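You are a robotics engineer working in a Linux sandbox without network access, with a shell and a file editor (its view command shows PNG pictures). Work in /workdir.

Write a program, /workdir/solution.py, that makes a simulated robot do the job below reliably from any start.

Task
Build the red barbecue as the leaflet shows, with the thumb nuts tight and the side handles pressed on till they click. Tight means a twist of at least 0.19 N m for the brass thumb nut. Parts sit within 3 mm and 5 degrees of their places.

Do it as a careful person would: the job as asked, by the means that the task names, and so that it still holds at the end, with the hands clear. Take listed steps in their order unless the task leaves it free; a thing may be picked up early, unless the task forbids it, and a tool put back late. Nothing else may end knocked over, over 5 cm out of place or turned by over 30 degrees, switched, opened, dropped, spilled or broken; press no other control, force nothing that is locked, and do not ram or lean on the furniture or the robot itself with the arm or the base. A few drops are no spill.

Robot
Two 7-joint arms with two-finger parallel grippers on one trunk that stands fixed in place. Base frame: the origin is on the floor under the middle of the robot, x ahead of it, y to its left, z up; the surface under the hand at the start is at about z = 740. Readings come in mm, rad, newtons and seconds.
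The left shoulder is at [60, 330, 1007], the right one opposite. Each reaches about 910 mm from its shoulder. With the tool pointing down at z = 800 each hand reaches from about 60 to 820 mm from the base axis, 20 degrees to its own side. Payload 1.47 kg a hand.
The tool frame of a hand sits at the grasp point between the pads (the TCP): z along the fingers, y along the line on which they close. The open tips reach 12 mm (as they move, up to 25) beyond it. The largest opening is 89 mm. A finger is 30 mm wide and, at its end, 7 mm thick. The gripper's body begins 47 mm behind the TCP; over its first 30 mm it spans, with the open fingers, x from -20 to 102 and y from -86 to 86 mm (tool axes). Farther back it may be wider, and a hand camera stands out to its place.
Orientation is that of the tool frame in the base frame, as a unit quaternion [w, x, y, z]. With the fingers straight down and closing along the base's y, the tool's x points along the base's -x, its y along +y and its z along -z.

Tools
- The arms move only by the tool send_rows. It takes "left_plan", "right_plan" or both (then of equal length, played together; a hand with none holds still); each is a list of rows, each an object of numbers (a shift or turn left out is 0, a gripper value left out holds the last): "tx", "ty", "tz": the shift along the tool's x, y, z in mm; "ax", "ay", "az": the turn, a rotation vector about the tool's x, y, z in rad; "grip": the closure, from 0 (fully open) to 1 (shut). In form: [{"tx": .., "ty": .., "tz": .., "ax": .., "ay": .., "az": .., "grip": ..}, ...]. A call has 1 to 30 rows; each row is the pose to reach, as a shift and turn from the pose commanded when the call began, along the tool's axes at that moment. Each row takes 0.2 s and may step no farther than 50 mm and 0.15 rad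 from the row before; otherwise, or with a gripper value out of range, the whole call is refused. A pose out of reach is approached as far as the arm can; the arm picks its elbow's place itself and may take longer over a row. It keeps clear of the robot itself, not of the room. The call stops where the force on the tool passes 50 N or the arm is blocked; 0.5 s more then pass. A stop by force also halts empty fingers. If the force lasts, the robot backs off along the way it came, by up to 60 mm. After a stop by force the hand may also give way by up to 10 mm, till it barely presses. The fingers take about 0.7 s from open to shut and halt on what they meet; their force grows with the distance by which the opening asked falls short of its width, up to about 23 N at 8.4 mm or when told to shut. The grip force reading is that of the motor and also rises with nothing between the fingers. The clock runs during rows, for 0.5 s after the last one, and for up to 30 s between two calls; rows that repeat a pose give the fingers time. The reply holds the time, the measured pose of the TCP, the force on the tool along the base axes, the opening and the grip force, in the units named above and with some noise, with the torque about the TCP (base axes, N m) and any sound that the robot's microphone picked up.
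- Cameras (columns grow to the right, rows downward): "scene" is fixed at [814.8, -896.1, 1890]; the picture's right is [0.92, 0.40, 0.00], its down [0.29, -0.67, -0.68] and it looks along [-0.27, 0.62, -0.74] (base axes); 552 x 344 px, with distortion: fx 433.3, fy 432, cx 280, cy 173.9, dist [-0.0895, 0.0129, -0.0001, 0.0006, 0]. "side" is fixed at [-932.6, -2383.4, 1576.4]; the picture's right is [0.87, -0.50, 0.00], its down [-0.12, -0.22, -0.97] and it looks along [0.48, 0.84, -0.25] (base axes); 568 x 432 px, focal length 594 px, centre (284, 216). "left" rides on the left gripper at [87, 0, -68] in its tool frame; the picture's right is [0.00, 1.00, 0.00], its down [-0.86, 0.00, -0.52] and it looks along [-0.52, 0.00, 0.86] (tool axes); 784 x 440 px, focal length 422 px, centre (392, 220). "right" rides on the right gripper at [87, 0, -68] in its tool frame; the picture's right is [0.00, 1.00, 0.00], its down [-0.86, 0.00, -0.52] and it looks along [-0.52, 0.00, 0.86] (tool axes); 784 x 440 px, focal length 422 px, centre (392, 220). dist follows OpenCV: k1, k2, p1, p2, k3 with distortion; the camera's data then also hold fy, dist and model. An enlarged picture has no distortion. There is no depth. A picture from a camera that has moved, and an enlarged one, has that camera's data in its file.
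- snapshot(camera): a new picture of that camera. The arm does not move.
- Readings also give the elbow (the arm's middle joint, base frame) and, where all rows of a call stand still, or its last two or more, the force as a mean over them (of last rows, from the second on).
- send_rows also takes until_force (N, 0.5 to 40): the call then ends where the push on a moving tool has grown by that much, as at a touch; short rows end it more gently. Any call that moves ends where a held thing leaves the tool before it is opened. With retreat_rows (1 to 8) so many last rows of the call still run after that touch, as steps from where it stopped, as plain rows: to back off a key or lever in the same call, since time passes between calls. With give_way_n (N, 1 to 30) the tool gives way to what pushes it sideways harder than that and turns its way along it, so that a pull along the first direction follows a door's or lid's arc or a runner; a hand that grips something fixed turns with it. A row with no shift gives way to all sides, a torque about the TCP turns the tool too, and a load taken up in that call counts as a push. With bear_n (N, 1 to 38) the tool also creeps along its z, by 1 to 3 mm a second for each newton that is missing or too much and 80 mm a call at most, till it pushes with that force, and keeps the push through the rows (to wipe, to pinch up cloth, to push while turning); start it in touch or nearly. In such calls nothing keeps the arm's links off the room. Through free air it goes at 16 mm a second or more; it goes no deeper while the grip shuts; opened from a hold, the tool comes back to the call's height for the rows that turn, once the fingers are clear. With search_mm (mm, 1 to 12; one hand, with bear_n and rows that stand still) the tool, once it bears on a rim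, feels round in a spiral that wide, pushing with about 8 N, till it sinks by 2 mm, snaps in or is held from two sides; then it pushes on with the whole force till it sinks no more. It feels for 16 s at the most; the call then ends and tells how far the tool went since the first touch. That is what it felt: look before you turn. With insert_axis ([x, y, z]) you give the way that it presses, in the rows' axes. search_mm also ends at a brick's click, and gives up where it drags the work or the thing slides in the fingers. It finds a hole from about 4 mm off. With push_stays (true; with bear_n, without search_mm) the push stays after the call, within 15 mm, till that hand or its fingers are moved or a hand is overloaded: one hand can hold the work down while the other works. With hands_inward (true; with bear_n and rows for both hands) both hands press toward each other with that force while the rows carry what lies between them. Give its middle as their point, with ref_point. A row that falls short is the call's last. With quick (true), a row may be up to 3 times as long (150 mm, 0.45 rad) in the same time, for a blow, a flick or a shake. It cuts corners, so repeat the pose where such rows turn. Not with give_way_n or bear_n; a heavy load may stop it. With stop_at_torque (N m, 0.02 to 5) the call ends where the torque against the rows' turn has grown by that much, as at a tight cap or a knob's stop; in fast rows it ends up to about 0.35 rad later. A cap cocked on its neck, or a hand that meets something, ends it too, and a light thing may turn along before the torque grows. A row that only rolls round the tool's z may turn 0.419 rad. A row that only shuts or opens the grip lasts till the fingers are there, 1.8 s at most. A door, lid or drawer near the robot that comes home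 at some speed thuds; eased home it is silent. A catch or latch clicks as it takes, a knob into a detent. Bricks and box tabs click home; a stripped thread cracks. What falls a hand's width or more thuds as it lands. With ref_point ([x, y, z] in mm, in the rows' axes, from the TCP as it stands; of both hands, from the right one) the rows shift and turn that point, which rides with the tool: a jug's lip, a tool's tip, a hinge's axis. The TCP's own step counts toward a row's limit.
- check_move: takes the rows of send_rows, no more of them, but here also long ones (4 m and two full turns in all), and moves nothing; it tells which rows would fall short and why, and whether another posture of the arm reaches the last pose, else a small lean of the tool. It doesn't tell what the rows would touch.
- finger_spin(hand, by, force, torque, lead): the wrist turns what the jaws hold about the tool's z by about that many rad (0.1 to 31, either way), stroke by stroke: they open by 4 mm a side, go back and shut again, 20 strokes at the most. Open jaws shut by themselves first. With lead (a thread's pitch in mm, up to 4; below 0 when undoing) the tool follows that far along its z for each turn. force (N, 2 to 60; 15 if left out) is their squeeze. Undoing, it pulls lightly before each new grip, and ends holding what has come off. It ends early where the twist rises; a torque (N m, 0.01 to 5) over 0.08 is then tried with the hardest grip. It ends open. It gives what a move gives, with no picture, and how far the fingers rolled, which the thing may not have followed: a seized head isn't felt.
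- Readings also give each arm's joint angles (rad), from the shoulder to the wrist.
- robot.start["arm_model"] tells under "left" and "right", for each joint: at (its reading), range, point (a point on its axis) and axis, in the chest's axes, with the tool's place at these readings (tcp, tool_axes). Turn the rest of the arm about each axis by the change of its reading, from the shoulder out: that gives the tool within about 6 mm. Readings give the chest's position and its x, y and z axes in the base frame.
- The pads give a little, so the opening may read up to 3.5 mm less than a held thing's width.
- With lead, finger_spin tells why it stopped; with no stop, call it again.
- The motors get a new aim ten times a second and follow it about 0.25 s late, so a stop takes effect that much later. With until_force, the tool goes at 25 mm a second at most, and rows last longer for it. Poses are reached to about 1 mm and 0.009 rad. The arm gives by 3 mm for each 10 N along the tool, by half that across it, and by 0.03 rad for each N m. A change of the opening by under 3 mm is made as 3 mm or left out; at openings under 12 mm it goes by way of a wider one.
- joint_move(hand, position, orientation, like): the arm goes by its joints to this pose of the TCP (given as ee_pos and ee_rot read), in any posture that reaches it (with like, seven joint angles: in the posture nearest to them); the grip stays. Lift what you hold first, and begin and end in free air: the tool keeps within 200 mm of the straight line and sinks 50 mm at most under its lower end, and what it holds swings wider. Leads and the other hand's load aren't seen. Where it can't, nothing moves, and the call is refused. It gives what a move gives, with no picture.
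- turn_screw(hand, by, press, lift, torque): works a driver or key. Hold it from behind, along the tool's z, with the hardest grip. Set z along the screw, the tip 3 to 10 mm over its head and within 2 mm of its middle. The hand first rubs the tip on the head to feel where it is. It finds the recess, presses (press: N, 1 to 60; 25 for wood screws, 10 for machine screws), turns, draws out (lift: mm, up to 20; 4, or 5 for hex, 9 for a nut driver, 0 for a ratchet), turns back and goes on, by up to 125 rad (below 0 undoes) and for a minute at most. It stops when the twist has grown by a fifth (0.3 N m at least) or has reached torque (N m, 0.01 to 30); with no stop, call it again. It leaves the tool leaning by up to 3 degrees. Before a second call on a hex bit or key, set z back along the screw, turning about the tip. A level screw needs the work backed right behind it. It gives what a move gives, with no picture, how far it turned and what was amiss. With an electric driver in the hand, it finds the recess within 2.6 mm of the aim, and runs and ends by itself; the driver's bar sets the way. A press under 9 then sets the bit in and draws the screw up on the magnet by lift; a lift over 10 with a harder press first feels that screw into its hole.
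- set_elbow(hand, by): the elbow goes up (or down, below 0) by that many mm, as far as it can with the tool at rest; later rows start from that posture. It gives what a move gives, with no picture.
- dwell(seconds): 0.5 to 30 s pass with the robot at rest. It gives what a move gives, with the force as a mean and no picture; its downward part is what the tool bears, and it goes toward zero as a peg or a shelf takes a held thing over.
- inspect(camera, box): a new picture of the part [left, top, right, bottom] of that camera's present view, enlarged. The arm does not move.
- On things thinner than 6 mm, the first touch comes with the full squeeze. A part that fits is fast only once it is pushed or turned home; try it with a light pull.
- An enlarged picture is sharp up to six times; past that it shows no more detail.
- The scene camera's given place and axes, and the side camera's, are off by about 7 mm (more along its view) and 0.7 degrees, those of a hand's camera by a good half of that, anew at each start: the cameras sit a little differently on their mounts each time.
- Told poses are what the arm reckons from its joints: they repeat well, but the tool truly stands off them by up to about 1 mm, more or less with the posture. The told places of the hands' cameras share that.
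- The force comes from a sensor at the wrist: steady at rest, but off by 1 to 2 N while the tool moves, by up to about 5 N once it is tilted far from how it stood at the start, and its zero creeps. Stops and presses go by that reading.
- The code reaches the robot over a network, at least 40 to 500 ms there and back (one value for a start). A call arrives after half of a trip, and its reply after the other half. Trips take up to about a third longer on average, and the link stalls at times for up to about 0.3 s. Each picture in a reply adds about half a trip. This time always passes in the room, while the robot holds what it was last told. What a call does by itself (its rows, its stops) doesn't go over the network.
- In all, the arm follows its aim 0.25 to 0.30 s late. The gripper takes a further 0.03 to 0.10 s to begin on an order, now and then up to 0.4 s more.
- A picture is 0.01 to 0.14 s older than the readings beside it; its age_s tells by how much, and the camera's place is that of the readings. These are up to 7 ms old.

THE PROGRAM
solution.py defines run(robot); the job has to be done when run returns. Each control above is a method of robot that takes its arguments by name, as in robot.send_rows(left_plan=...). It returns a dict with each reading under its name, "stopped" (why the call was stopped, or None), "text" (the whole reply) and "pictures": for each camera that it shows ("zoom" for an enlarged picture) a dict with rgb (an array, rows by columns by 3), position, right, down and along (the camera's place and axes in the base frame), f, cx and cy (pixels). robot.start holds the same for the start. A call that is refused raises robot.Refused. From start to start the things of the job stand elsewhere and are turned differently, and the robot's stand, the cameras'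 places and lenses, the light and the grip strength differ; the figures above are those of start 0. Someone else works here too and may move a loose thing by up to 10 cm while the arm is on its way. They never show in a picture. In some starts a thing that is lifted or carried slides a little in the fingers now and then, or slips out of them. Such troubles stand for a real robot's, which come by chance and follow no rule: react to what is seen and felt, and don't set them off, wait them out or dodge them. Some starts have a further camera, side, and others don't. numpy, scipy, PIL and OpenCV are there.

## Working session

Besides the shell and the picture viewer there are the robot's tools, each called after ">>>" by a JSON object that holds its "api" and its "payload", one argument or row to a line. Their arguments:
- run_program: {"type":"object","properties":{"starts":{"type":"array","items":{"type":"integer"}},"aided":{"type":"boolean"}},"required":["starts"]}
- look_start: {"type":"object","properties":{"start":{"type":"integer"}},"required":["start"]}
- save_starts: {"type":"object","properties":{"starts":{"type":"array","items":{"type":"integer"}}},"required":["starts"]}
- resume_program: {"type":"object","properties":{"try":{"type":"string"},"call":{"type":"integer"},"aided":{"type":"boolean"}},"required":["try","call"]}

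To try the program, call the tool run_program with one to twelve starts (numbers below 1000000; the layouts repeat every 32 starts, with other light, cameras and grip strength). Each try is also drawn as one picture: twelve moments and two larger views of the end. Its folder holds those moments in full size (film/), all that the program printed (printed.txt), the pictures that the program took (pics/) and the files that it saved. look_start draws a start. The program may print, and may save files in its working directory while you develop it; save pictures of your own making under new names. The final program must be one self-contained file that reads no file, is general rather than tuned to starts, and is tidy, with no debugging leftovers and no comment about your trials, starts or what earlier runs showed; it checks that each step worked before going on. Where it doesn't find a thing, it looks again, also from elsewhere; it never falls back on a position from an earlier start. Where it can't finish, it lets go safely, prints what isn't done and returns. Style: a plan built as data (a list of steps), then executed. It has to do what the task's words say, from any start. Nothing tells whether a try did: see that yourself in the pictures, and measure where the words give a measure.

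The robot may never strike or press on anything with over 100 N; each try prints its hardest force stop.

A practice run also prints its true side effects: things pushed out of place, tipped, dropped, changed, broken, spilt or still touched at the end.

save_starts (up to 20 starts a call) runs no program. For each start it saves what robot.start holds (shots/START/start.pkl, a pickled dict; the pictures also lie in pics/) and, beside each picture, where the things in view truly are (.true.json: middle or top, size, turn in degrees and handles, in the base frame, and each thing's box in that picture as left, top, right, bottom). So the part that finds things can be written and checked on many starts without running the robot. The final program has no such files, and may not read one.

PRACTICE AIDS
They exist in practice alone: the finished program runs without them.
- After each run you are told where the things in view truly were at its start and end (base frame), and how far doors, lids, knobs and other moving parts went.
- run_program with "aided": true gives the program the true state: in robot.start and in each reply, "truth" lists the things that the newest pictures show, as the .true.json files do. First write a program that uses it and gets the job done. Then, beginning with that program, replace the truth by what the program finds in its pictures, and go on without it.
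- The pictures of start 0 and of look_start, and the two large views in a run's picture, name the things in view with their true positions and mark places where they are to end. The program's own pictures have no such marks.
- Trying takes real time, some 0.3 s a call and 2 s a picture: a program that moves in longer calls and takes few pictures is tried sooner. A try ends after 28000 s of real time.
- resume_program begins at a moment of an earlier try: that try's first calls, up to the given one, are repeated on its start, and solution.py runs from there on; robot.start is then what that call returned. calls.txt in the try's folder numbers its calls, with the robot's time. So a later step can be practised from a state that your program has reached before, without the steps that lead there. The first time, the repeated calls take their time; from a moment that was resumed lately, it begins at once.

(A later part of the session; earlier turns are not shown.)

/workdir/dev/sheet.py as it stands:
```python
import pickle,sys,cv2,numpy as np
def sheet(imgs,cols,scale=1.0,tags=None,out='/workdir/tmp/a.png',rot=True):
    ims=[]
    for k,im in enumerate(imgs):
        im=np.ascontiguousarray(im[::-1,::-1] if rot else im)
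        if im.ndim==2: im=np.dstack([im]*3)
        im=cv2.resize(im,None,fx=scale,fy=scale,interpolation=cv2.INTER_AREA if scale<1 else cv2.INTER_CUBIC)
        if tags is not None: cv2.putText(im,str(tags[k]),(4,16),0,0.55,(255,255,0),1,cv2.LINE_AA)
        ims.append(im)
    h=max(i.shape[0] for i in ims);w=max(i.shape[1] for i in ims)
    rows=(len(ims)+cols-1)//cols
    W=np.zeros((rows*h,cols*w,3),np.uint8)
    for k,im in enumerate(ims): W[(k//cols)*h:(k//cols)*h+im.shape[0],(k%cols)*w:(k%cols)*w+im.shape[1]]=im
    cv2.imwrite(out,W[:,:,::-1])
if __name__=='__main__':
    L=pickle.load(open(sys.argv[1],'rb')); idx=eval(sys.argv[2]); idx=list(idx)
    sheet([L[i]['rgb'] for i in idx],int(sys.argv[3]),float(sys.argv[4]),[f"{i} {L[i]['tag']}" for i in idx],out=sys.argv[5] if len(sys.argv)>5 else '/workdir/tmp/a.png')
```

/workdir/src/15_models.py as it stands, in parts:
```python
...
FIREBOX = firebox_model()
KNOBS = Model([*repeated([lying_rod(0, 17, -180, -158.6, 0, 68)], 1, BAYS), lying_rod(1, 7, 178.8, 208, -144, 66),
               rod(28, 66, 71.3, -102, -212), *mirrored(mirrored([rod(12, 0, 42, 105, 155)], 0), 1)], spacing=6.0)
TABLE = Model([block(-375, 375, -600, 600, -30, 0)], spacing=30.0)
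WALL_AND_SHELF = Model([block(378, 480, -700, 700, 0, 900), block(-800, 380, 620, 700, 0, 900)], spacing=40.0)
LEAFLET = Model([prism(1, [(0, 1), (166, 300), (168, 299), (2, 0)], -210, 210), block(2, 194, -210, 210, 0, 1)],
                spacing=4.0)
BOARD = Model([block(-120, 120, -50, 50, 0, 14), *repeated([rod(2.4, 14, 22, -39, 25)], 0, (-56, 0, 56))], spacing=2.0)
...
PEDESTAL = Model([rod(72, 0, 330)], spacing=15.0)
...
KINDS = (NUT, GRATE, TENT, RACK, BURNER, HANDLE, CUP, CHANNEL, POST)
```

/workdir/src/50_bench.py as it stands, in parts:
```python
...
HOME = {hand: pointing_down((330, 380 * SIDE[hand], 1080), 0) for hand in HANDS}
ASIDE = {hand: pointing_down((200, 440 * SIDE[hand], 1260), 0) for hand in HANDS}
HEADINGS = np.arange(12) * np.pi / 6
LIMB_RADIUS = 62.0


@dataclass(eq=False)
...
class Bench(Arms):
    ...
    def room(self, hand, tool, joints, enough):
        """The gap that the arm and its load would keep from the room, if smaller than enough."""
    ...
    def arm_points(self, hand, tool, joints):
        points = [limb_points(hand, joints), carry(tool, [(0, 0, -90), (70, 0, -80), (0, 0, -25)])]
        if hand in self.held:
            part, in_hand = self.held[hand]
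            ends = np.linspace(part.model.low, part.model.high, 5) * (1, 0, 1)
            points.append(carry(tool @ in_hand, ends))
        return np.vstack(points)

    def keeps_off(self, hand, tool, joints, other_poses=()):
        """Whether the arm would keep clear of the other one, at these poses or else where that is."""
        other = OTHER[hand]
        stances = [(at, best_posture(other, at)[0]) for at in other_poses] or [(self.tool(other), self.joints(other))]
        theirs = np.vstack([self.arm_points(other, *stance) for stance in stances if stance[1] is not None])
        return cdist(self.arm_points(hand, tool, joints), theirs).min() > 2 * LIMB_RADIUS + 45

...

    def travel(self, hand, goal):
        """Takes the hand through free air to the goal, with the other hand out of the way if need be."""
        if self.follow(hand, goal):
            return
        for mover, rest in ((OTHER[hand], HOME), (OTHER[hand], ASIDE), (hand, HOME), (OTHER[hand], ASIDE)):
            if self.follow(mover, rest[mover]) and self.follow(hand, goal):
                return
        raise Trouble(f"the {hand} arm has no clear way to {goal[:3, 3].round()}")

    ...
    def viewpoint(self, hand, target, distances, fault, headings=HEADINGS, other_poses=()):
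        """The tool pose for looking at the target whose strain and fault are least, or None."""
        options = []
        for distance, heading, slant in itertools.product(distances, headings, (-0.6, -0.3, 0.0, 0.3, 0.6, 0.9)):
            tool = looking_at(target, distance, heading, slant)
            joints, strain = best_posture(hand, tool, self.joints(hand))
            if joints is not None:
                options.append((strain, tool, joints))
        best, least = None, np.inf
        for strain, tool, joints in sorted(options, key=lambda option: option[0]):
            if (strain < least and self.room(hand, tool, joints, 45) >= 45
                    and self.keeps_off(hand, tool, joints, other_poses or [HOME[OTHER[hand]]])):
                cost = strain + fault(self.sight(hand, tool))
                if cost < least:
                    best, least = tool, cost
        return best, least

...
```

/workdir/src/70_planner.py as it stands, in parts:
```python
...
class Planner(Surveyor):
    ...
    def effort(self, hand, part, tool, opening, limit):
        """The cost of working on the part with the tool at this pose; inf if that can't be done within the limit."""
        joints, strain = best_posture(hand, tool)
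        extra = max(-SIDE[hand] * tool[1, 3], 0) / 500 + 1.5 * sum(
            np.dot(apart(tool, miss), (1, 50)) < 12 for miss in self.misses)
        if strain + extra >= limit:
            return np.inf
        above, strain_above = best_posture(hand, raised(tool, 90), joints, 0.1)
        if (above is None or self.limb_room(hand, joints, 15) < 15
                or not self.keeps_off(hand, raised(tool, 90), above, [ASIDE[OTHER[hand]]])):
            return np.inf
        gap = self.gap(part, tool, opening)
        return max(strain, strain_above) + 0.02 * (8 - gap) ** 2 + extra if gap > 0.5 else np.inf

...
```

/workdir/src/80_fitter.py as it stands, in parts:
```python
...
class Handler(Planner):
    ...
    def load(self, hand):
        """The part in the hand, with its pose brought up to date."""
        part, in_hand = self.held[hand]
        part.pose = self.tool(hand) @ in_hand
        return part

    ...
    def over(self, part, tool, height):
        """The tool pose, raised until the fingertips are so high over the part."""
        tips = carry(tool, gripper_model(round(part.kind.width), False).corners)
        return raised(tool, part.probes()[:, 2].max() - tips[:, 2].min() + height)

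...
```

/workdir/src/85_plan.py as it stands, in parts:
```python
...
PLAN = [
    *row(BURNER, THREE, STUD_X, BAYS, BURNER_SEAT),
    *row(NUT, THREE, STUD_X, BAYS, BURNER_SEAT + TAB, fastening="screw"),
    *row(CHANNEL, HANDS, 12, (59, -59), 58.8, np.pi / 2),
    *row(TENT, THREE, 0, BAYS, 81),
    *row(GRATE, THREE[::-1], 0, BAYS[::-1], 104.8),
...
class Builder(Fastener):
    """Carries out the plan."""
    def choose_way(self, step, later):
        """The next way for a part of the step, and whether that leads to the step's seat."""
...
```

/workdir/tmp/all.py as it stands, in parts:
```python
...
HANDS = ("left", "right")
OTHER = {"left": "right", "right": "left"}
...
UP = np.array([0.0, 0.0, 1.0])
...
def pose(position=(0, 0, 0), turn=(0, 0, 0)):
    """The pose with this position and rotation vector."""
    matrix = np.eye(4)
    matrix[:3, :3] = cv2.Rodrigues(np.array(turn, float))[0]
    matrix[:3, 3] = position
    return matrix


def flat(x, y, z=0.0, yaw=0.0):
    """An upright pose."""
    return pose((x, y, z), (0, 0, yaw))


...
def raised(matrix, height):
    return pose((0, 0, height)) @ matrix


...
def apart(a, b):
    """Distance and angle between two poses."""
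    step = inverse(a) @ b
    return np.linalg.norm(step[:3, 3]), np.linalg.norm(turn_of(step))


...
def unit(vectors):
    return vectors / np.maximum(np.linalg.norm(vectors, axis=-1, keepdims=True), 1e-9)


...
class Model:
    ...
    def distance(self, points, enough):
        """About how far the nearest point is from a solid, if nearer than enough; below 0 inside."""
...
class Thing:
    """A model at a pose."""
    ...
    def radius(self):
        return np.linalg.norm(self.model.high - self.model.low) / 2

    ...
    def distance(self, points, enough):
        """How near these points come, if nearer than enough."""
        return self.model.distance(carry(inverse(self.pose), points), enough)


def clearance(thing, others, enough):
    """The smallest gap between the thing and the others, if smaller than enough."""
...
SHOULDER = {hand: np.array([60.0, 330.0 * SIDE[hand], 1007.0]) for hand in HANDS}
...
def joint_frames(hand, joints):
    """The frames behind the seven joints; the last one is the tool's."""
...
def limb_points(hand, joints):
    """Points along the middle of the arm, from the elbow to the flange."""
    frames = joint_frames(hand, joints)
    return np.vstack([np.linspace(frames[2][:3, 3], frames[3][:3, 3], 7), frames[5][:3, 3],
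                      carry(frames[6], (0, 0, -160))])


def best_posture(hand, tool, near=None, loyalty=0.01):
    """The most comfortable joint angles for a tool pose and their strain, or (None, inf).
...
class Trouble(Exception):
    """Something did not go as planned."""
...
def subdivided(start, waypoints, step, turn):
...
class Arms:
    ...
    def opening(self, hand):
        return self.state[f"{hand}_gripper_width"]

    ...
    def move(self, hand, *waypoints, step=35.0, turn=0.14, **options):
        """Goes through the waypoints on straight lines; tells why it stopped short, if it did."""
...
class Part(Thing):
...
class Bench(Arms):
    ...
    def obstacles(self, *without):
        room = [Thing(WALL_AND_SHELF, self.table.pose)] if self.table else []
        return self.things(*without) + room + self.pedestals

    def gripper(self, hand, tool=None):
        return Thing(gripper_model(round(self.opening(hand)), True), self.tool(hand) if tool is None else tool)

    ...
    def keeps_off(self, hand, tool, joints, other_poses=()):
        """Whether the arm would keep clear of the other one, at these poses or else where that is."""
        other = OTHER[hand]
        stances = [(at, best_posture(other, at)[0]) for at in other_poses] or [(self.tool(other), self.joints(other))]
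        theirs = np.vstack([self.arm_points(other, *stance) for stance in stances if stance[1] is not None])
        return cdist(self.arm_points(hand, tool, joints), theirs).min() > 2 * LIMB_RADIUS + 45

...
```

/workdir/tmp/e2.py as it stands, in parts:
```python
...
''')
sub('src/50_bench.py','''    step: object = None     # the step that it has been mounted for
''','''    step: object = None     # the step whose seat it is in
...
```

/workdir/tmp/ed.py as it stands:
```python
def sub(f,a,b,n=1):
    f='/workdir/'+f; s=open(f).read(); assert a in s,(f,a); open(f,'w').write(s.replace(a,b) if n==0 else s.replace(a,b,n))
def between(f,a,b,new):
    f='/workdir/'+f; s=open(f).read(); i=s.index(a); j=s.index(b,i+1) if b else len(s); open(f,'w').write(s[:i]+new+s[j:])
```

```bash
cd /workdir; cat src/10_geometry.py src/20_vision.py; for d in runs/032*; do echo $d $(stat -c '%y' $d/pics/* | sort | sed -n '1p;$p' | cut -c12-19); done
```

```text
"""Builds the red table barbecue in the order of its leaflet.

Units are mm, rad and N.  A pose is a 4 x 4 matrix.  The hand cameras are calibrated on the
firebox, parts are found by fitting solid models to the edges in the pictures, and each part is
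measured in the hand over its place, set down by feel and measured again.
"""
import functools
import itertools
from dataclasses import dataclass, field

import cv2
import numpy as np
from numpy.linalg import inv as inverse
from scipy import ndimage
from scipy.optimize import least_squares
from scipy.spatial.distance import cdist
from scipy.spatial.transform import Rotation

TABLE_Z = 740.0
HANDS = ("left", "right")
OTHER = {"left": "right", "right": "left"}
SIDE = {"left": 1.0, "right": -1.0}
UP = np.array([0.0, 0.0, 1.0])


# ---------------------------------------------------------------------------------------------
# Poses
# ---------------------------------------------------------------------------------------------

def pose(position=(0, 0, 0), turn=(0, 0, 0)):
    """The pose with this position and rotation vector."""
    matrix = np.eye(4)
    matrix[:3, :3] = cv2.Rodrigues(np.array(turn, float))[0]
    matrix[:3, 3] = position
    return matrix


def flat(x, y, z=0.0, yaw=0.0):
    """An upright pose."""
    return pose((x, y, z), (0, 0, yaw))


def carry(matrix, points):
    """Points of a frame, expressed in the frame that its pose is given in."""
    return np.asarray(points, float) @ matrix[:3, :3].T + matrix[:3, 3]


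def raised(matrix, height):
    return pose((0, 0, height)) @ matrix


def turn_of(matrix):
    return Rotation.from_matrix(matrix[:3, :3]).as_rotvec()


def yaw_of(matrix):
    return np.arctan2(matrix[1, 0], matrix[0, 0])


def tilt_of(matrix):
    return np.arccos(np.clip(matrix[2, 2], -1, 1))


def apart(a, b):
    """Distance and angle between two poses."""
    step = inverse(a) @ b
    return np.linalg.norm(step[:3, 3]), np.linalg.norm(turn_of(step))


def wrap(angle, period=2 * np.pi):
    return (angle + period / 2) % period - period / 2


def unit(vectors):
    return vectors / np.maximum(np.linalg.norm(vectors, axis=-1, keepdims=True), 1e-9)


# ---------------------------------------------------------------------------------------------
# Solid models
# ---------------------------------------------------------------------------------------------

def ring(radius, z, x=0.0, y=0.0, corners=24):
    angles = (np.arange(corners) + 0.5) * 2 * np.pi / corners
    radius /= np.cos(np.pi / corners / 1.4)
    return np.c_[x + radius * np.cos(angles), y + radius * np.sin(angles), np.full(corners, z)]


def rod(radius, low, high, x=0.0, y=0.0, top_radius=None):
    """An upright cylinder or cone.  Every solid is convex and given by its two end faces."""
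    return np.array([ring(radius, low, x, y), ring(top_radius or radius, high, x, y)])


def prism(axis, outline, low, high):
    """A solid along an axis (0, 1, 2), its outline given in the two other coordinates."""
    return np.array([np.insert(np.array(outline, float), axis, end, axis=1) for end in (low, high)])


def block(x0, x1, y0, y1, z0, z1):
    return prism(2, [(x0, y0), (x1, y0), (x1, y1), (x0, y1)], z0, z1)


def lying_rod(axis, radius, low, high, across, z):
    return prism(axis, ring(radius, 0, across, z)[:, :2], low, high)


def guide(axis, low, high, inner, outer, z0, z1, bevel, drop):
    """A wall whose upper edge is bevelled on the inner side."""
    top = inner + np.sign(outer - inner) * bevel
    return prism(axis, [(inner, z0), (outer, z0), (outer, z1), (top, z1), (inner, z1 - drop)], low, high)


def patch(x0, x1, y0, y1, z):
    return block(x0, x1, y0, y1, z, z)[0]


def mirrored(shapes, axis):
    flip = np.ones(3)
    flip[axis] = -1
    return list(shapes) + [shape * flip for shape in shapes]


def repeated(shapes, axis, offsets):
    return [shape + offset * np.eye(3)[axis] for offset in offsets for shape in shapes]


class Model:
    """Convex solids, with points along their edges and along the outlines (marks) on their upper faces.

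    Details are solids that show but are too small to hide or to hit anything.
    """

    def __init__(self, solids, marks=(), spacing=1.5, details=()):
        self.solids, self.planes, edges = solids, [], []
        for a, b in (*solids, *details):
            middle = (a.mean(0) + b.mean(0)) / 2
            a_next, b_next = np.roll(a, -1, 0), np.roll(b, -1, 0)
            normals = unit(np.vstack([np.cross(b_next - a, a_next - b), np.cross(a, a_next).sum(0),
                                      np.cross(b, b_next).sum(0)]))
            anchors = np.vstack([(a + a_next + b + b_next) / 4, a[0], b[0]])
            normals *= np.sign(((anchors - middle) * normals).sum(1))[:, None]
            self.planes.append(np.c_[normals, (normals * anchors).sum(1)])
            sides = normals[:-2]
            edges += [np.c_[a, b, sides, np.roll(sides, 1, 0)],
                      np.c_[a, a_next, sides, np.tile(normals[-2], (len(a), 1))],
                      np.c_[b, b_next, sides, np.tile(normals[-1], (len(a), 1))]]
        for mark in marks:
            edges.append(np.c_[mark, np.roll(mark, -1, 0), np.tile([0, 0, 1, 0, 0, 0], (len(mark), 1))])
        self.planes = self.planes[:len(solids)]
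        self.corners = np.vstack([solid.reshape(-1, 3) for solid in solids])
        self.bounds = np.array([(s.min((0, 1)), s.max((0, 1))) for s in solids])
        self.low, self.high = self.corners.min(0), self.corners.max(0)
        edges = np.vstack(edges)
        counts = (np.linalg.norm(edges[:, 3:6] - edges[:, :3], axis=1) / spacing + 0.937).astype(int)
        share = np.concatenate([(np.arange(n) + 0.5) / max(n, 1) for n in counts])[:, None]
        edges = np.repeat(edges, counts, axis=0)
        self.points = edges[:, :3] * (1 - share) + edges[:, 3:6] * share
        self.tangents = unit(edges[:, 3:6] - edges[:, :3])
        self.normals = edges[:, 6:].reshape(-1, 2, 3)
        self.sharp = (self.normals[:, 0] * self.normals[:, 1]).sum(1) < 0.9
        probes = np.vstack([self.corners, self.points])
        self.probes = probes[np.unique((probes / 3).round(), axis=0, return_index=True)[1]]

    def outline(self, eye):
        """Which edge points are creases or silhouettes as seen from this point."""
        facing = np.einsum("nij,nj->ni", self.normals, eye - self.points) > 0
        return np.where(self.sharp, facing.any(1), facing[:, 0] != facing[:, 1])

    def hides(self, points, eye, margin=-0.05):
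        """Which points lie behind or in a solid, grown by the margin, as seen from this point."""
        points = np.ascontiguousarray(points.T)
        rays = eye[:, None] - points
        rays[np.abs(rays) < 1e-6] = 1e-6

        def crossed(low, high):
            a, b = ((side.T[..., None] - points[:, None]) / rays[:, None] for side in (low - abs(margin), high + abs(margin)))
            return np.minimum(a, b).max(0).clip(0) <= np.maximum(a, b).min(0)

        hidden = np.zeros(points.shape[1], bool)
        if crossed(self.low[None], self.high[None]).any():
            for planes, near in zip(self.planes, crossed(self.bounds[:, 0], self.bounds[:, 1])):
                if near.any():
                    slope = planes[:, :3] @ rays[:, near]
                    slope[np.abs(slope) < 1e-9] = 1e-9
                    reach = (planes[:, 3:] + margin - planes[:, :3] @ points[:, near]) / slope
                    hidden[near] |= np.where(slope < 0, reach, 0).max(0).clip(0) < np.where(slope > 0, reach, 1).min(0)
        return hidden

    def distance(self, points, enough):
        """About how far the nearest point is from a solid, if nearer than enough; below 0 inside."""
        points = np.ascontiguousarray(points.T)
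        points = points[:, ((points > self.low[:, None] - enough) & (points < self.high[:, None] + enough)).all(0)]
        if points.size:
            near = ((self.bounds[:, 0] < points.max(1) + enough) & (self.bounds[:, 1] > points.min(1) - enough)).all(1)
            for planes in itertools.compress(self.planes, near):
                enough = min(enough, (planes[:, :3] @ points - planes[:, 3:]).max(0).min())
        return enough


@dataclass(eq=False)
class Thing:
    """A model at a pose."""
    model: Model
    pose: np.ndarray

    def at(self, new_pose):
        return Thing(self.model, new_pose)

    def middle(self):
        return carry(self.pose, (self.model.low + self.model.high) / 2)

    def radius(self):
        return np.linalg.norm(self.model.high - self.model.low) / 2

    def probes(self):
        return carry(self.pose, self.model.probes)

    def distance(self, points, enough):
        """How near these points come, if nearer than enough."""
        return self.model.distance(carry(inverse(self.pose), points), enough)


def clearance(thing, others, enough):
    """The smallest gap between the thing and the others, if smaller than enough."""
    probes = thing.probes()
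    for other in others:
        if np.linalg.norm(thing.middle() - other.middle()) < thing.radius() + other.radius() + enough:
            enough = min(other.distance(probes, enough), thing.distance(other.probes(), enough))
    return enough


# ---------------------------------------------------------------------------------------------
# Fitting models to pictures
# ---------------------------------------------------------------------------------------------

class Sight:
    """What a hand camera sees from a pose in the base frame."""

    def __init__(self, camera, grippers=()):
        self.camera, self.grippers = camera, list(grippers)
        self.size, self.focal, self.centre = np.array([784, 440]), 422.0, np.array([391.5, 219.5])

    def pixels(self, points):
        local = carry(inverse(self.camera), points)
        return local[..., :2] / np.maximum(local[..., 2:], 1.0) * self.focal + self.centre

    def scale(self, points):
        """Pixels to the mm at the distance of these points."""
        return self.focal / max(np.median(carry(inverse(self.camera), points)[..., 2]), 30.0)

    def shows(self, points, blockers):
        pixels = self.pixels(points)
        shown = (pixels > 2).all(1) & (pixels < self.size - 3).all(1)
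        for blocker, margin in [(gripper, 2.0) for gripper in self.grippers] + [(thing, -0.3) for thing in blockers]:
            if not shown.any():
                break
            back = inverse(blocker.pose)
            shown[shown] = ~blocker.model.hides(carry(back, points[shown]), carry(back, self.camera[:3, 3]), margin)
        return shown

    def motion(self, points, tangents, frame):
        """Each edge point's pixel, its edge's normal, and how it moves along that with the frame."""
        pixels, local = self.pixels(points), carry(inverse(self.camera), points)
        across = unit(self.pixels(points + 0.1 * tangents) - pixels)[:, ::-1] * (-1, 1)
        push = np.c_[across, -(across * local[:, :2]).sum(1) / local[:, 2]] * self.focal / local[:, 2:]
        push = push @ (frame[:3, :3].T @ self.camera[:3, :3]).T
        return pixels, across, np.c_[push, np.cross(carry(inverse(frame), points), push)]


class View(Sight):
    """A picture of a hand camera."""

    def __init__(self, picture, hand, mount, grippers):
        axes = np.array([picture[name] for name in ("right", "down", "along")]).T
        self.told = pose(picture["position"], Rotation.from_matrix(axes).as_rotvec())
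        super().__init__(self.told @ mount, grippers)
        self.rgb, self.hand, self.mount, self.images = picture["rgb"], hand, mount, {}
        self.before = None      # an earlier view from the same place; what that shows too is background
        self.size = np.array(self.rgb.shape[1::-1])
        self.focal, self.centre = picture["f"], np.array([picture["cx"], picture["cy"]]) - 0.5

    def colours(self, blur):
        """The logarithm of the colours, blurred by about so many pixels."""
        blur = 0.6 * 2 ** max(0, round(np.log2(blur / 0.6)))
        if blur not in self.images:
            self.images[blur] = np.log(cv2.GaussianBlur(self.rgb.astype(np.float32), (0, 0), blur) + 20)
        return self.images[blur]

    def grain(self):
        """The step between neighbouring pixels that is no more than noise."""
        image = self.colours(0.6)[::4]
        return 0.012 + 1.5 * np.median(np.linalg.norm(image[:, 1:] - image[:, :-1], axis=2))


def edge_directions(image, blur, grain):
    """The direction of the edges at each pixel, as a vector of twice its angle."""
    right, down = (np.atleast_3d(cv2.Sobel(image, -1, *order, scale=blur / 8)) for order in ((1, 0), (0, 1)))
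    across, along, both = (right * right).sum(2), (down * down).sum(2), (right * down).sum(2)
    directions = np.dstack([along - across, -2 * both]) / (across + along + (1.5 * grain) ** 2)[..., None]
    return cv2.GaussianBlur(directions.astype(np.float32), (0, 0), blur / 2)


def sample(image, pixels, border=cv2.BORDER_REPLICATE):
    pixels = pixels.clip(-9, 9999).astype(np.float32)
    return cv2.remap(image, pixels[..., 0], pixels[..., 1], cv2.INTER_LINEAR, borderMode=border)


def visible_edges(thing, view, blockers, most=900):
    """Points and tangents, in the base frame, of the thing's edges that the view shows."""
    model = thing.model
    eye = carry(inverse(thing.pose), view.camera[:3, 3])
    foreshortening = np.linalg.norm(np.cross(model.tangents, unit(eye - model.points)), axis=1)
    chosen = np.flatnonzero(model.outline(eye) & (np.arange(len(model.points)) * 0.618 % 1 < 1.1 * foreshortening))
    chosen = chosen[view.shows(carry(thing.pose, model.points[chosen]), [])]
    chosen = chosen[::len(chosen) // (2 * most) + 1]
    chosen = chosen[view.shows(carry(thing.pose, model.points[chosen]), blockers)]
    chosen = chosen[~model.hides(model.points[chosen], eye)]
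    return carry(thing.pose, model.points[chosen]), model.tangents[chosen] @ thing.pose[:3, :3].T


class Edges:
    """What a picture shows across a model's edges, and how these would move with the model."""

    def __init__(self, view, points, tangents, reach, frame):
        scale = view.scale(points)
        self.reach, self.blur = max(reach * scale, 0.9), max(0.25 * scale, 0.5)
        pixels, self.across, self.jacobian = view.motion(points, tangents, frame)
        along = self.across[:, ::-1] * (1, -1)
        step = max(0.5, self.reach / 8)
        offsets = np.arange(-2 * self.reach - 3 * step, 2 * self.reach + 3.1 * step, step)
        spots = self.across[:, None] * offsets[:, None] + along[:, None] * max(1.5, 0.4 * scale) * np.c_[-1:2][..., None, None]

        def steps_in(picture, pixels):
            profile = sum(sample(picture.colours(max(step, 0.12 * scale)), pixels[:, None] + line) for line in spots) / 3
            return profile[:, 2:] - profile[:, :-2]

        steps = steps_in(view, pixels)
        rise = np.linalg.norm(steps, axis=2)
        if view.before:
            same = view.before.pixels(carry(view.told @ view.mount @ inverse(view.camera), points))
            rise = np.minimum(rise, np.linalg.norm(steps - steps_in(view.before, same), axis=2))
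        before, middle, after = rise[:, :-2], rise[:, 1:-1], rise[:, 2:]
        peak = (middle > before) & (middle >= after)
        self.offsets = offsets[2:-2] + step * peak * 0.5 * (after - before) / (np.abs(2 * middle - before - after) + 1e-6)
        faint = view.grain() + 0.25 * middle.max(1, keepdims=True)
        self.strength = peak * middle ** 3 / (middle ** 3 + faint ** 3)

    def pull(self, shift):
        """Where each point is drawn to, and how surely, once the model has shifted so."""
        weights = self.strength * np.exp(-0.5 * ((self.offsets - (self.jacobian @ shift)[:, None]) / self.reach) ** 2)
        total = weights.sum(1)
        return (weights * self.offsets).sum(1) / (total + 1e-9), total / (total + 0.3) / (8 * self.blur ** 2)

    def match(self, shift):
        misses = (self.offsets - (self.jacobian @ shift)[:, None]) / (1.8 * self.blur)
        return (self.strength * np.exp(-0.5 * misses ** 2)).max(1)


@dataclass
class Fit:
    pose: np.ndarray
    match: float = 0.0      # the share of the edges that the pictures show where they should
    weakest: float = 0.0    # that of the edges that fix it along its length or across it, whichever is less
    information: np.ndarray = None

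    def merit(self):
        return 0.7 * self.match + 0.3 * self.weakest

    def convinces(self):
        return self.match > 0.38 and self.weakest > 0.25


def fit(thing, views, blockers, spread, reaches, frame=None):
    """Moves the thing until its edges lie on those of the pictures.

    spread tells how far it is likely to shift and turn along the axes of the frame, reaches how
    many mm from its edges the pictures are searched in each round.
    """
    frame = thing.pose if frame is None else frame
    prior = np.diag(np.maximum(spread, 1e-6) ** -2.0)
    local, total, result = inverse(frame) @ thing.pose, np.zeros(6), Fit(thing.pose)
    for reach in reaches:
        seen = [(view, *visible_edges(thing.at(result.pose), view, blockers)) for view in views]
        views = [view for view, points, _ in seen if len(points)]
        edges = [Edges(view, points, tangents, reach, frame @ pose(total[:3]))
                 for view, points, tangents in seen if len(points) > 5]
        if not edges:
            return Fit(thing.pose)
        shift = np.zeros(6)
        for _ in range(6):
            information, drawn = np.zeros((6, 6)), -prior @ total
            for edge in edges:
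                target, weight = edge.pull(shift)
                information += edge.jacobian.T @ (edge.jacobian * weight[:, None])
                drawn += edge.jacobian.T @ (weight * target)
            shift = np.linalg.solve(information + prior, drawn)
        total += shift
        matches = np.concatenate([edge.match(shift) for edge in edges])
        shares = (unit(np.vstack([edge.jacobian[:, :3] for edge in edges])) @ local[:3, :2]) ** 2
        result = Fit(frame @ pose(total[:3], total[3:]) @ local, matches.mean(),
                     ((matches @ shares + 2 * matches.mean()) / (shares.sum(0) + 2)).min(), information)
    return result


def grid(*axes):
    """All points of a grid, given (half range, step) or 0 for each axis."""
    ticks = [np.arange(-round(axis[0] / axis[1]), round(axis[0] / axis[1]) + 1) * axis[1] if axis else [0.0]
             for axis in axes]
    return np.stack(np.meshgrid(*ticks, indexing="ij"), axis=-1)


def scan(thing, views, blockers, shifts, step, frame=None, count=3):
    """The poses on a grid of shifts, step mm apart, where the thing's edges agree best with the pictures."""
    frame = thing.pose if frame is None else frame
    moves = shifts.reshape(-1, 6)
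    turns = frame[:3, :3] @ Rotation.from_rotvec(moves[:, 3:]).as_matrix()
    places = carry(frame, moves[:, :3])
    scores = np.zeros(len(moves))
    for view in views:
        points, tangents = visible_edges(thing, view, blockers)
        if len(points) > 5:
            blur = max(step * view.scale(points) * 0.7, 1.2)
            directions = edge_directions(view.colours(blur / 2), blur, view.grain())
            ends = carry(inverse(frame), np.stack([points, points + 0.5 * tangents])[:, ::len(points) // 250 + 1])
            for first in range(0, len(moves), 2000):
                part = slice(first, first + 2000)
                pixels = view.pixels(ends[:, None] @ turns[part].transpose(0, 2, 1) + places[part, None])
                right, down = unit(pixels[1] - pixels[0]).transpose(2, 0, 1)
                found = sample(directions, pixels[0], cv2.BORDER_CONSTANT)
                agreement = found[..., 0] * (right ** 2 - down ** 2) + found[..., 1] * 2 * right * down
                scores[part] += agreement.mean(1) * len(points)
    scores = scores.reshape(shifts.shape[:-1])
    peaks = np.flatnonzero(scores == ndimage.maximum_filter(scores, 3))
    best = peaks[np.argsort(-scores.flat[peaks])[:count]]
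    return [frame @ pose(moves[index, :3], moves[index, 3:]) @ inverse(frame) @ thing.pose for index in best]


def best_fit(thing, poses, views, blockers, spread, reaches, frame=None):
    fits = [fit(thing.at(start), views, blockers, spread, reaches, frame) for start in poses]
    return max(fits, key=Fit.merit, default=Fit(thing.pose))


def locate(thing, views, blockers, spread, bounds, frame):
    """The fit of a thing that is likely off by no more than the spread, but may be anywhere within the bounds."""
    near = fit(thing, views, blockers, spread, (1.5, 0.8, 0.4), frame)
    if min(near.match, near.weakest + 0.1) > 0.62:
        return near
    steps = np.repeat([2.0, 2.5 / thing.radius()], 3)
    poses = scan(thing, views, blockers, grid(*zip(bounds, steps)), 2.0, frame, count=4)
    far = best_fit(thing, poses, views, blockers, np.maximum(spread, np.divide(bounds, 2)), (2, 1.2, 0.8, 0.4), frame)
    return far if far.merit() > near.merit() + 0.05 else near


ARM_ERROR = np.array([0.4, 0.4, 0.4, 0.001, 0.001, 0.001])
MOUNT_ERROR = np.array([4.0, 4.0, 6.0, 0.008, 0.008, 0.008])


def twist_of(matrix):
    return np.r_[matrix[:3, 3], turn_of(matrix)]


def calibrate(firebox, views, mounts, rough):
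    """Finds the firebox's pose and the cameras' mounts that agree best with the views; tells how many agree."""
    sightings = []
    for view in views:
        if len(visible_edges(firebox, view, [])[0]) < 300:
            continue
        if rough:
            poses = scan(firebox, [view], [], grid((20, 2.5), (20, 2.5), (15, 5), 0, 0, 0), 2.5, view.camera)
            seen = best_fit(firebox, poses, [view], [], 2 * MOUNT_ERROR, (3, 1.5, 1), view.camera)
        else:
            seen = fit(firebox, [view], [], 3 * ARM_ERROR, (1.5, 0.7), view.camera)
        if seen.match > 0.4:
            doubt = np.linalg.inv(seen.information + 1e-6 * np.eye(6)) + np.diag(ARM_ERROR ** 2)
            sightings.append((view, inverse(view.camera) @ seen.pose, np.linalg.cholesky(np.linalg.inv(doubt)).T))

    def unpack(values):
        return (firebox.pose @ pose(values[:3], values[3:6]),
                {hand: pose(part[:3], part[3:]) for hand, part in zip(HANDS, values[6:].reshape(2, 6))})

    def errors(values):
        place, tried = unpack(values)
        standing = [(place[2, 3] - TABLE_Z) / 0.2, place[2, 0] / 3e-4, place[2, 1] / 3e-4]
        return np.concatenate([standing, values[6:] / np.tile(MOUNT_ERROR, 2)] + [
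            root @ twist_of(inverse(view.told @ tried[view.hand]) @ place @ inverse(seen))
            for view, seen, root in sightings])

    start = np.r_[np.zeros(6), twist_of(mounts["left"]), twist_of(mounts["right"])]
    solution = least_squares(errors, start, loss="soft_l1", f_scale=2.0, x_scale=np.tile(MOUNT_ERROR, 3))
    firebox.pose, found = unpack(solution.x)
    mounts.update(found)
    for view in views:
        view.camera = view.told @ mounts[view.hand]
    return {hand: sum(view.hand == hand for view, _, _ in sightings) for hand in HANDS}
runs/032_start130 00:00:00 00:00:00
runs/032_start131 00:00:00 00:00:00
runs/032_start133 00:00:00 00:00:00
runs/032_start135 00:00:00 00:00:00
```

```bash
cd /workdir; cat > dev/offb.py <<'EOF'
"""offline Builder at a checkpoint of a run"""
exec(open('/workdir/dev/lib.py').read())
KBN = {k.name: k for k in KINDS}
class FakeRobot:
    class Refused(Exception): pass
    def __init__(self, start): self.start = start
def builder_at(run, key, upto=None):
    d = glob.glob(f'/workdir/runs/{run}*')[0]; CK = pickle.load(open(d + '/ck.pkl', 'rb')); S = CK[key]; st = {}
    for n, c, k, r in pickle.load(open(d + '/state.pkl', 'rb'))['trace']:
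        if n <= (upto or key): st.update(r)
    b = Builder(FakeRobot(st))
    b.mounts = S['mounts']; b.firebox = Thing(FIREBOX, S['firebox']); b.table = Thing(TABLE, S['table']); b.leaflet = Thing(LEAFLET, S['leaflet']); b.board = S['board'] is not None and Thing(BOARD, S['board']) or None
    b.parts = [Part(KBN[n].model, T, KBN[n], None if m is None else PLAN[m], m is not None) for n, T, m in S['parts']]
    if upto is None: b.aim = S['aim']
    b.held = {h: (b.parts[i], T) for h, (i, T) in S.get('held', {}).items()}
    return b
def nm(b, t): return getattr(getattr(t, 'kind', None), 'name', None) or {id(FIREBOX): 'firebox', id(KNOBS): 'knobs', id(LEAFLET): 'leaflet', id(BOARD): 'board', id(WALL_AND_SHELF): 'wall', id(PEDESTAL): 'pedestal'}[id(t.model)]
def why(b, hand, tool, joints=None):
    joints, strain = (joints, 0) if joints is not None else best_posture(hand, tool)
    if joints is None: return 'no posture'
    g = b.gripper(hand, tool); limb = limb_points(hand, joints)
    return 'strain %.2f' % strain, [(nm(b, t), round(clearance(g, [t], 30))) for t in b.obstacles() if clearance(g, [t], 30) < 30], 'limb', [(nm(b, t), round(t.distance(limb, 100) - 62)) for t in b.obstacles() if t.distance(limb, 100) < 92 and t not in b.pedestals], 'off', b.keeps_off(hand, tool, joints)
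EOF
cat > tmp/t1.py <<'EOF'
exec(open('/workdir/dev/offb.py').read())
for run, key, k in (('032_start135', 512, 10), ('032_start135', 661, 15), ('032_start133', 536, 14), ('032_start130', 445, 10), ('032_start130', 674, 15)):
    b = builder_at(run, key); way, direct = b.choose_way(PLAN[k], PLAN[k+1:]); part = way.part; part.pose = way.start
    hold = way.hold @ flat(0, 0, -40) if way.dragged else way.hold
    tool = b.over(part, part.pose @ hold, 30 + 0.5 * max(part.radius() - 60, 0))
    print(run, key, way.hand, tool[:3, 3], 'z', tool[:3, 2], 'x', tool[:3, 0], b.opening(way.hand))
    for h in (0, 30, 60, 120, 200): print('   ', h, why(b, way.hand, raised(tool, h)))
b = builder_at('032_start130', 458); print(b.aim['right'][:3, 3], b.aim['right'][:3, 2], b.joints('right'))
for h in (0, 30, 60, 120, 200): print('   ', h, why(b, 'right', raised(b.aim['right'], h)))
b = builder_at('032_start135', 755); print(b.aim['right'][:3, 3], b.aim['left'][:3, 3], b.aim['left'][:3, 2], b.joints('left'))
for hand in HANDS:
  for h in (0, 30, 60, 120, 200): print('   ', hand, h, why(b, hand, raised(b.aim[hand], h)))
EOF
python3 tmp/t1.py
```

```text
032_start135 512 right [ 807.31 -300.82  843.67] z [ 0.24 -0.03 -0.97] x [ 0.96 -0.11  0.25] 60.5
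    0 ('strain 0.00', [('wall', 19)], 'limb', [], 'off', np.True_)
    30 ('strain 0.00', [('wall', 19)], 'limb', [], 'off', np.True_)
    60 ('strain 0.01', [('wall', 19)], 'limb', [], 'off', np.True_)
    120 ('strain 0.20', [('wall', 19)], 'limb', [], 'off', np.True_)
    200 no posture
032_start135 661 left [826.78 482.33 823.01] z [ 0.29  0.25 -0.92] x [0.7  0.6  0.39] 31.0
    0 ('strain 0.03', [('side handle', 23), ('wall', 7)], 'limb', [], 'off', np.True_)
    30 ('strain 0.05', [('wall', 7)], 'limb', [], 'off', np.True_)
    60 ('strain 0.08', [('wall', 7)], 'limb', [], 'off', np.True_)
    120 ('strain 0.35', [('wall', 7)], 'limb', [], 'off', np.True_)
    200 no posture
032_start133 536 left [713.5  540.58 818.4 ] z [-0.01  0.   -1.  ] x [ 0.8  0.6 -0. ] 0.0
    0 ('strain 0.00', [('wall', 7)], 'limb', [], 'off', np.True_)
    30 ('strain 0.00', [('wall', 7)], 'limb', [], 'off', np.True_)
    60 ('strain 0.00', [('wall', 7)], 'limb', [], 'off', np.True_)
    120 ('strain 0.14', [('wall', 7)], 'limb', [], 'off', np.True_)
    200 no posture
032_start130 445 right [ 837.85 -284.48  844.87] z [ 0.67  0.13 -0.73] x [0.72 0.14 0.68] 60.3
    0 ('strain 0.00', [], 'limb', [], 'off', np.True_)
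    30 ('strain 0.00', [], 'limb', [], 'off', np.True_)
    60 ('strain 0.00', [], 'limb', [], 'off', np.True_)
    120 ('strain 0.00', [], 'limb', [], 'off', np.True_)
    200 ('strain 0.00', [], 'limb', [], 'off', np.True_)
032_start130 674 left [822.66 440.09 821.91] z [ 0.33 -0.33 -0.88] x [ 0.64 -0.61  0.47] 0.0
    0 ('strain 0.10', [('side handle', 24), ('wall', 16)], 'limb', [], 'off', np.True_)
    30 ('strain 0.12', [('wall', 16)], 'limb', [], 'off', np.True_)
    60 ('strain 0.18', [('leaflet', 28), ('wall', 16)], 'limb', [], 'off', np.True_)
    120 no posture
    200 no posture
[ 867.97 -279.08  844.64] [ 0.67  0.13 -0.73] [-0.05  0.98  0.16  1.27  0.01  0.17 -0.22]
    0 ('strain 0.00', [('wall', 5)], 'limb', [], 'off', np.True_)
    30 ('strain 0.00', [('wall', 5)], 'limb', [], 'off', np.True_)
    60 ('strain 0.00', [('wall', 5)], 'limb', [], 'off', np.True_)
    120 ('strain 0.00', [('wall', 5)], 'limb', [], 'off', np.True_)
    200 ('strain 0.00', [('wall', 5)], 'limb', [], 'off', np.True_)
[ 502.86 -285.09 1056.69] [ 430.31 -405.33  927.37] [ 0.3  -0.48 -0.82] [ 1.19  0.98 -0.14  0.93  0.09  0.64  0.08]
    left 0 ('strain 0.02', [('rack post', 26)], 'limb', [], 'off', np.False_)
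    left 30 ('strain 0.06', [], 'limb', [], 'off', np.False_)
    left 60 ('strain 0.15', [], 'limb', [], 'off', np.False_)
    left 120 no posture
    left 200 no posture
    right 0 ('strain 0.01', [], 'limb', [], 'off', np.False_)
    right 30 ('strain 0.01', [], 'limb', [], 'off', np.False_)
    right 60 ('strain 0.01', [], 'limb', [], 'off', np.False_)
    right 120 ('strain 0.01', [], 'limb', [], 'off', np.False_)
    right 200 ('strain 0.02', [], 'limb', [], 'off', np.True_)
```

```bash
cd /workdir; cat tmp/plan32.py; cat tmp/ed.py; python3 - <<'EOF'
import json
for f in ('scene','left','right','side'):
    try: T=json.load(open(f'/workdir/shots/4/pics/000_{f}.true.json'))['things']
    except Exception as e: print(e); continue
    print(f,[t['name'] for t in T])
print(T[:3])
EOF
ls runs
```

```text
import sys; sys.path.insert(0,'/workdir/dev')
from lib import *
from mock import Mock
KT={'burner':BURNER,'tent':TENT,'grate':GRATE,'channel':CHANNEL,'post':POST,'rack':RACK,'cup':CUP}
def bench(s):
    b=Planner(Mock())
    if isinstance(s,str):
        S,W=load_run(s); K={k.name:k for k in KINDS}
        b.firebox=Thing(FIREBOX,S['firebox']); b.table=Thing(TABLE,S['table']); b.leaflet=Thing(LEAFLET,S['leaflet']); b.board=Thing(BOARD,S['board']); b.parts=[Part(K[n].model,T,K[n],m) for n,T,m in S['parts']]; return b
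    Fb=truthF(s); b.firebox=Thing(FIREBOX,Fb); T=truth(s); posts=[]
    for t in T:
        k=next((K for n,K in KT.items() if n in t['name']),None)
        if k is None: continue
        yaw=np.radians(t['yaw']+(0 if k in (CHANNEL,RACK) else 90)); mid=(k.model.low+k.model.high)/2*(1,1,0)
        b.parts.append(Part(k.model,flat(*t['centre'][:2],744 if k is POST else 740,yaw)@pose(-mid),k))
    b.table=Thing(TABLE,flat(Fb[0,3]+25,Fb[1,3],740)); b.leaflet=Thing(LEAFLET,b.table.pose@flat(140,0))
    return b
if __name__=='__main__':
  for s in sys.argv[1:]:
    b=bench(s if '_' in s else int(s)); line=[]; t00=time.time()
    for k,st in enumerate(PLAN):
        if st.kind in (NUT,HANDLE) and '_' not in s: continue
        goal=b.firebox.pose@st.seat; t0=time.time(); out=''; hard=False
        for leg in range(4):
            parts=sorted((p for p in b.parts if p.kind is st.kind and not p.mounted),key=lambda part: -part.middle()[1] * st.seat[1, 3])
            halts=[b.firebox.pose@o.seat for o in PLAN[k+1:] if o.kind is st.kind and not o.fastening]
            try: w,direct=b.next_way(parts,goal,st.fastening=='screw',halts)
            except (Trouble,IndexError) as e:
                out+=' FAIL'+str([carry(inverse(b.firebox.pose),p.middle())[:2].round() for p in parts]); hard=True
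                if parts: parts[0].pose=goal; parts[0].mounted=True
                break
            T=w.start@w.hold; out+=f' {w.hand[0]}{w.cost:.1f}/{np.arcsin(T[2,0]):.1f}'+(f' drag {(w.end-w.start)[:2,3].round()}' if w.dragged else '' if direct else f' via {w.end[:3,3].round()}'); hard|=w.cost>2.5 or not direct
            w.part.pose=w.end
            if direct: w.part.mounted=True; break
        if hard: line.append(st.name+out+' (%.0fs)'%(time.time()-t0))
    print(s,'%.0fs'%(time.time()-t00),' | '.join(line),flush=True)
def sub(f,a,b,n=1):
    f='/workdir/'+f; s=open(f).read(); assert a in s,(f,a); open(f,'w').write(s.replace(a,b) if n==0 else s.replace(a,b,n))
def between(f,a,b,new):
    f='/workdir/'+f; s=open(f).read(); i=s.index(a); j=s.index(b,i+1) if b else len(s); open(f,'w').write(s[:i]+new+s[j:])
scene ['red firebox', 'short burner tube', 'short heat tent', 'narrow iron grate', 'short burner tube', 'short heat tent', 'narrow iron grate', 'short burner tube', 'short heat tent', 'narrow iron grate', 'flame channel', 'rack post', 'flame channel', 'rack post', 'warming rack', 'grease cup']
left ['red firebox', 'short burner tube', 'short heat tent', 'narrow iron grate', 'short burner tube', 'short heat tent', 'narrow iron grate', 'short burner tube', 'short heat tent', 'narrow iron grate', 'flame channel', 'rack post', 'flame channel', 'rack post', 'warming rack', 'grease cup']
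right ['red firebox', 'short burner tube', 'short heat tent', 'narrow iron grate', 'short burner tube', 'short heat tent', 'narrow iron grate', 'short burner tube', 'short heat tent', 'narrow iron grate', 'flame channel', 'rack post', 'flame channel', 'rack post', 'warming rack', 'grease cup']
side ['red firebox', 'short burner tube', 'short heat tent', 'narrow iron grate', 'short burner tube', 'short heat tent', 'narrow iron grate', 'short burner tube', 'short heat tent', 'narrow iron grate', 'flame channel', 'rack post', 'flame channel', 'rack post', 'warming rack', 'grease cup']
[{'name': 'red firebox', 'centre': [554.0, 65.0, 796.0], 'size': [462.0, 290.0, 111.0], 'yaw': -90.0, 'tilt': 0, 'foot_top_z': [740.0, 851.0], 'box': [213, 145, 363, 252]}, {'name': 'short burner tube', 'centre': [419.0, -212.0, 749.0], 'size': [28.0, 202.0, 19.0], 'yaw': -95.0, 'tilt': 0, 'foot_top_z': [740.0, 759.0], 'box': [192, 274, 296, 291]}, {'name': 'short heat tent', 'centre': [579.0, -345.0, 750.0], 'size': [54.0, 226.0, 20.0], 'yaw': -1.0, 'tilt': 0, 'foot_top_z': [740.0, 760.0], 'box': [313, 272, 383, 364]}]
003_start0
004_start0
005_start0
006_start32
007_start64
007_start65
007_start66
007_start67
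007_start68
007_start69
007_start70
007_start71
007_start72
007_start73
007_start74
007_start75
008_start65
009_start65
010_start65
011_start0
011_start32
012_start65
013_start65
014_start101
014_start102
014_start103
014_start96
014_start97
014_start98
015_start65
016_start65
017_start65
018_start65
019_start65
020_start65
021_start65
022_start65
023_start65
024_start65
025_start0
026_start0
027_start65
028_start65
029_start65
030_start65
031_start65
032_start130
032_start131
032_start133
032_start135
```

```bash
cd /workdir/tmp; cat > e1.py <<'EOF'
from ed import *
between('src/50_bench.py', '    def keeps_off(', '    def travel(', '''    def elbow_room(self, hand, tool, joints, other_poses=()):
        """The gap that the arm would keep from the other one, at these poses or else where that is."""
        other = OTHER[hand]
        stances = [(at, best_posture(other, at)[0]) for at in other_poses] or [(self.tool(other), self.joints(other))]
        theirs = np.vstack([self.arm_points(other, *stance) for stance in stances if stance[1] is not None])
        return cdist(self.arm_points(hand, tool, joints), theirs).min() - 2 * LIMB_RADIUS

    def way_out(self, hand, tool, level, loyalty):
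        """The tool poses and postures from this pose into the open at the level: up, then towards the robot if need be."""
        def stance(at):
            return at, best_posture(hand, at, self.joints(hand), loyalty)[0]

        rise = max(level - tool[2, 3], 0)
        ups = (stance(raised(tool, min(rise, height))) for height in (rise, 90, 60, 30, 0))
        knee = next((up for up in ups if up[1] is not None), None)
        inward = unit((SHOULDER[hand] * (5, 0.5, 0) - tool[:3, 3]) * (1, 1, 0))
        for back in (0, 30, 60, 120) if knee else ():
            end = stance(pose(back * inward + rise * UP) @ tool)
            if end[1] is not None and self.room(hand, *end, ROOM) >= ROOM:
                least = self.room(hand, *knee, ROOM) - 1
                line = [stance(at) for at in subdivided(knee[0], [end[0]], 20, 1)[:-1]]
                if all(joints is not None and self.room(hand, at, joints, ROOM) >= least for at, joints in line):
                    return [knee, end]
        return None

    def route(self, hand, goal):
        """The lowest clear way to the goal: its straight beginning, the swing of the joints, and its straight end."""
        start = self.aim[hand]
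        least = min(ELBOW_ROOM, self.elbow_room(hand, start, self.joints(hand))) - 5
        joints = best_posture(hand, goal, self.joints(hand))[0]
        if joints is None or self.elbow_room(hand, goal, joints) < ELBOW_ROOM - 5:
            return None
        for level in sorted({start[2, 3], goal[2, 3], *np.arange(min(start[2, 3], goal[2, 3]) + 30, 1210, 30)}):
            out = self.way_out(hand, start, level, 1.0)
            into = out and self.way_out(hand, goal, level, 0.01)
            if into:
                (first, leaving), (last, arriving) = out[-1], into[-1]
                count = int(max(apart(first, last)[0] / 30, np.abs(arriving - leaving).max() / 0.12)) + 2
                swing = [(joint_frames(hand, joints)[-1], joints) for joints in np.linspace(leaving, arriving, count)[1:-1]]
                if (all(self.elbow_room(hand, *stance) >= least for stance in out + swing + into)
                        and all(self.room(hand, *stance, ROOM) >= ROOM for stance in swing[::-1])):
                    return [out[0][0], first], swing + into[-1:], [into[0][0], goal]
        return None

    def follow(self, hand, goal):
        """Goes to the goal if there is a clear way; tells whether there was."""
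        def straight(waypoints):
            waypoints = [end for start, end in zip([self.aim[hand]] + waypoints, waypoints) if apart(start, end)[0] > 0.01]
            return self.move(hand, *waypoints) if waypoints else None

        if np.allclose(self.aim[hand], goal):
            return True
        route = self.route(hand, goal)
        if route is None:
            return False
        beginning, stances, end = route
        stop = straight(beginning)
        try:
            stop = stop or self.swing(hand, *stances[-1])
        except Trouble:
            stop = self.move(hand, *(tool for tool, _ in stances))
        stop = stop or straight(end)
        if stop and stop != "out of reach":
            raise Trouble(f"the {hand} arm was stopped on its way: {stop}")
        return not stop

''')
sub('src/50_bench.py', 'LIMB_RADIUS = 62.0\n', 'LIMB_RADIUS = 62.0\nROOM, ELBOW_ROOM = 20.0, 45.0      # the gaps that a travelling arm keeps from things and from the other arm\n')
sub('src/50_bench.py', 'and self.keeps_off(hand, tool, joints, other_poses or [HOME[OTHER[hand]]])):', 'and self.elbow_room(hand, tool, joints, other_poses or [HOME[OTHER[hand]]]) > ELBOW_ROOM):')
sub('src/70_planner.py', 'or not self.keeps_off(hand, raised(tool, 90), above, [ASIDE[OTHER[hand]]])):', 'or self.elbow_room(hand, raised(tool, 90), above, [ASIDE[OTHER[hand]]]) < ELBOW_ROOM):')
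sub('dev/offb.py', 'b.keeps_off(hand, tool, joints)', 'round(b.elbow_room(hand, tool, joints))')
EOF
python3 e1.py; cat > t1.py <<'EOF'
exec(open('/workdir/dev/offb.py').read())
def show(r): return None if r is None else ([t[:3, 3].round() for t in r[0]], len(r[1]), r[1][-1][0][:3, 3].round(), [t[:3, 3].round() for t in r[2]])
for run, key, k in (('032_start135', 512, 10), ('032_start135', 661, 15), ('032_start133', 536, 14), ('032_start130', 445, 10), ('032_start130', 674, 15)):
    b = builder_at(run, key); way, direct = b.choose_way(PLAN[k], PLAN[k+1:]); part = way.part; part.pose = way.start
    hold = way.hold @ flat(0, 0, -40) if way.dragged else way.hold
    tool = b.over(part, part.pose @ hold, 30 + 0.5 * max(part.radius() - 60, 0)); t = time.time()
    print(run, key, show(b.route(way.hand, tool)), time.time() - t)
b = builder_at('032_start130', 458); print(show(b.route('right', HOME['right'])))
b = builder_at('032_start135', 755)
for hand in HANDS: print(show(b.route(hand, HOME[hand])), why(b, hand, b.aim[hand], b.joints(hand)))
EOF
python3 t1.py
```

```text
032_start135 512 ([array([568.,  93., 964.]), array([568.,  93., 964.])], 15, array([ 778., -293.,  964.]), [array([ 807., -301.,  964.]), array([ 807., -301.,  844.])]) 0.13092422485351562
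032_start135 661 ([array([567., 301., 913.]), array([567., 301., 913.])], 10, array([801., 467., 913.]), [array([827., 482., 913.]), array([827., 482., 823.])]) 0.05761909484863281
032_start133 536 ([array([ 649.,  429., 1054.]), array([ 649.,  429., 1054.])], 15, array([691., 520., 818.]), [array([714., 541., 818.]), array([714., 541., 818.])]) 0.025011062622070312
032_start130 445 ([array([517., 142., 983.]), array([ 500.,  118., 1055.])], 18, array([ 838., -284., 1055.]), [array([ 838., -284., 1055.]), array([ 838., -284.,  845.])]) 0.16405868530273438
032_start130 674 ([array([ 676.,  540., 1054.]), array([ 676.,  540., 1054.])], 20, array([796., 426., 972.]), [array([823., 440., 912.]), array([823., 440., 822.])]) 0.09407830238342285
([array([ 868., -279.,  845.]), array([ 839., -273.,  845.])], 20, array([ 330., -380., 1080.]), [array([ 330., -380., 1080.]), array([ 330., -380., 1080.])])
None ('strain 0.00', [('rack post', 26)], 'limb', [], 'off', 3)
None ('strain 0.00', [], 'limb', [], 'off', 3)
```

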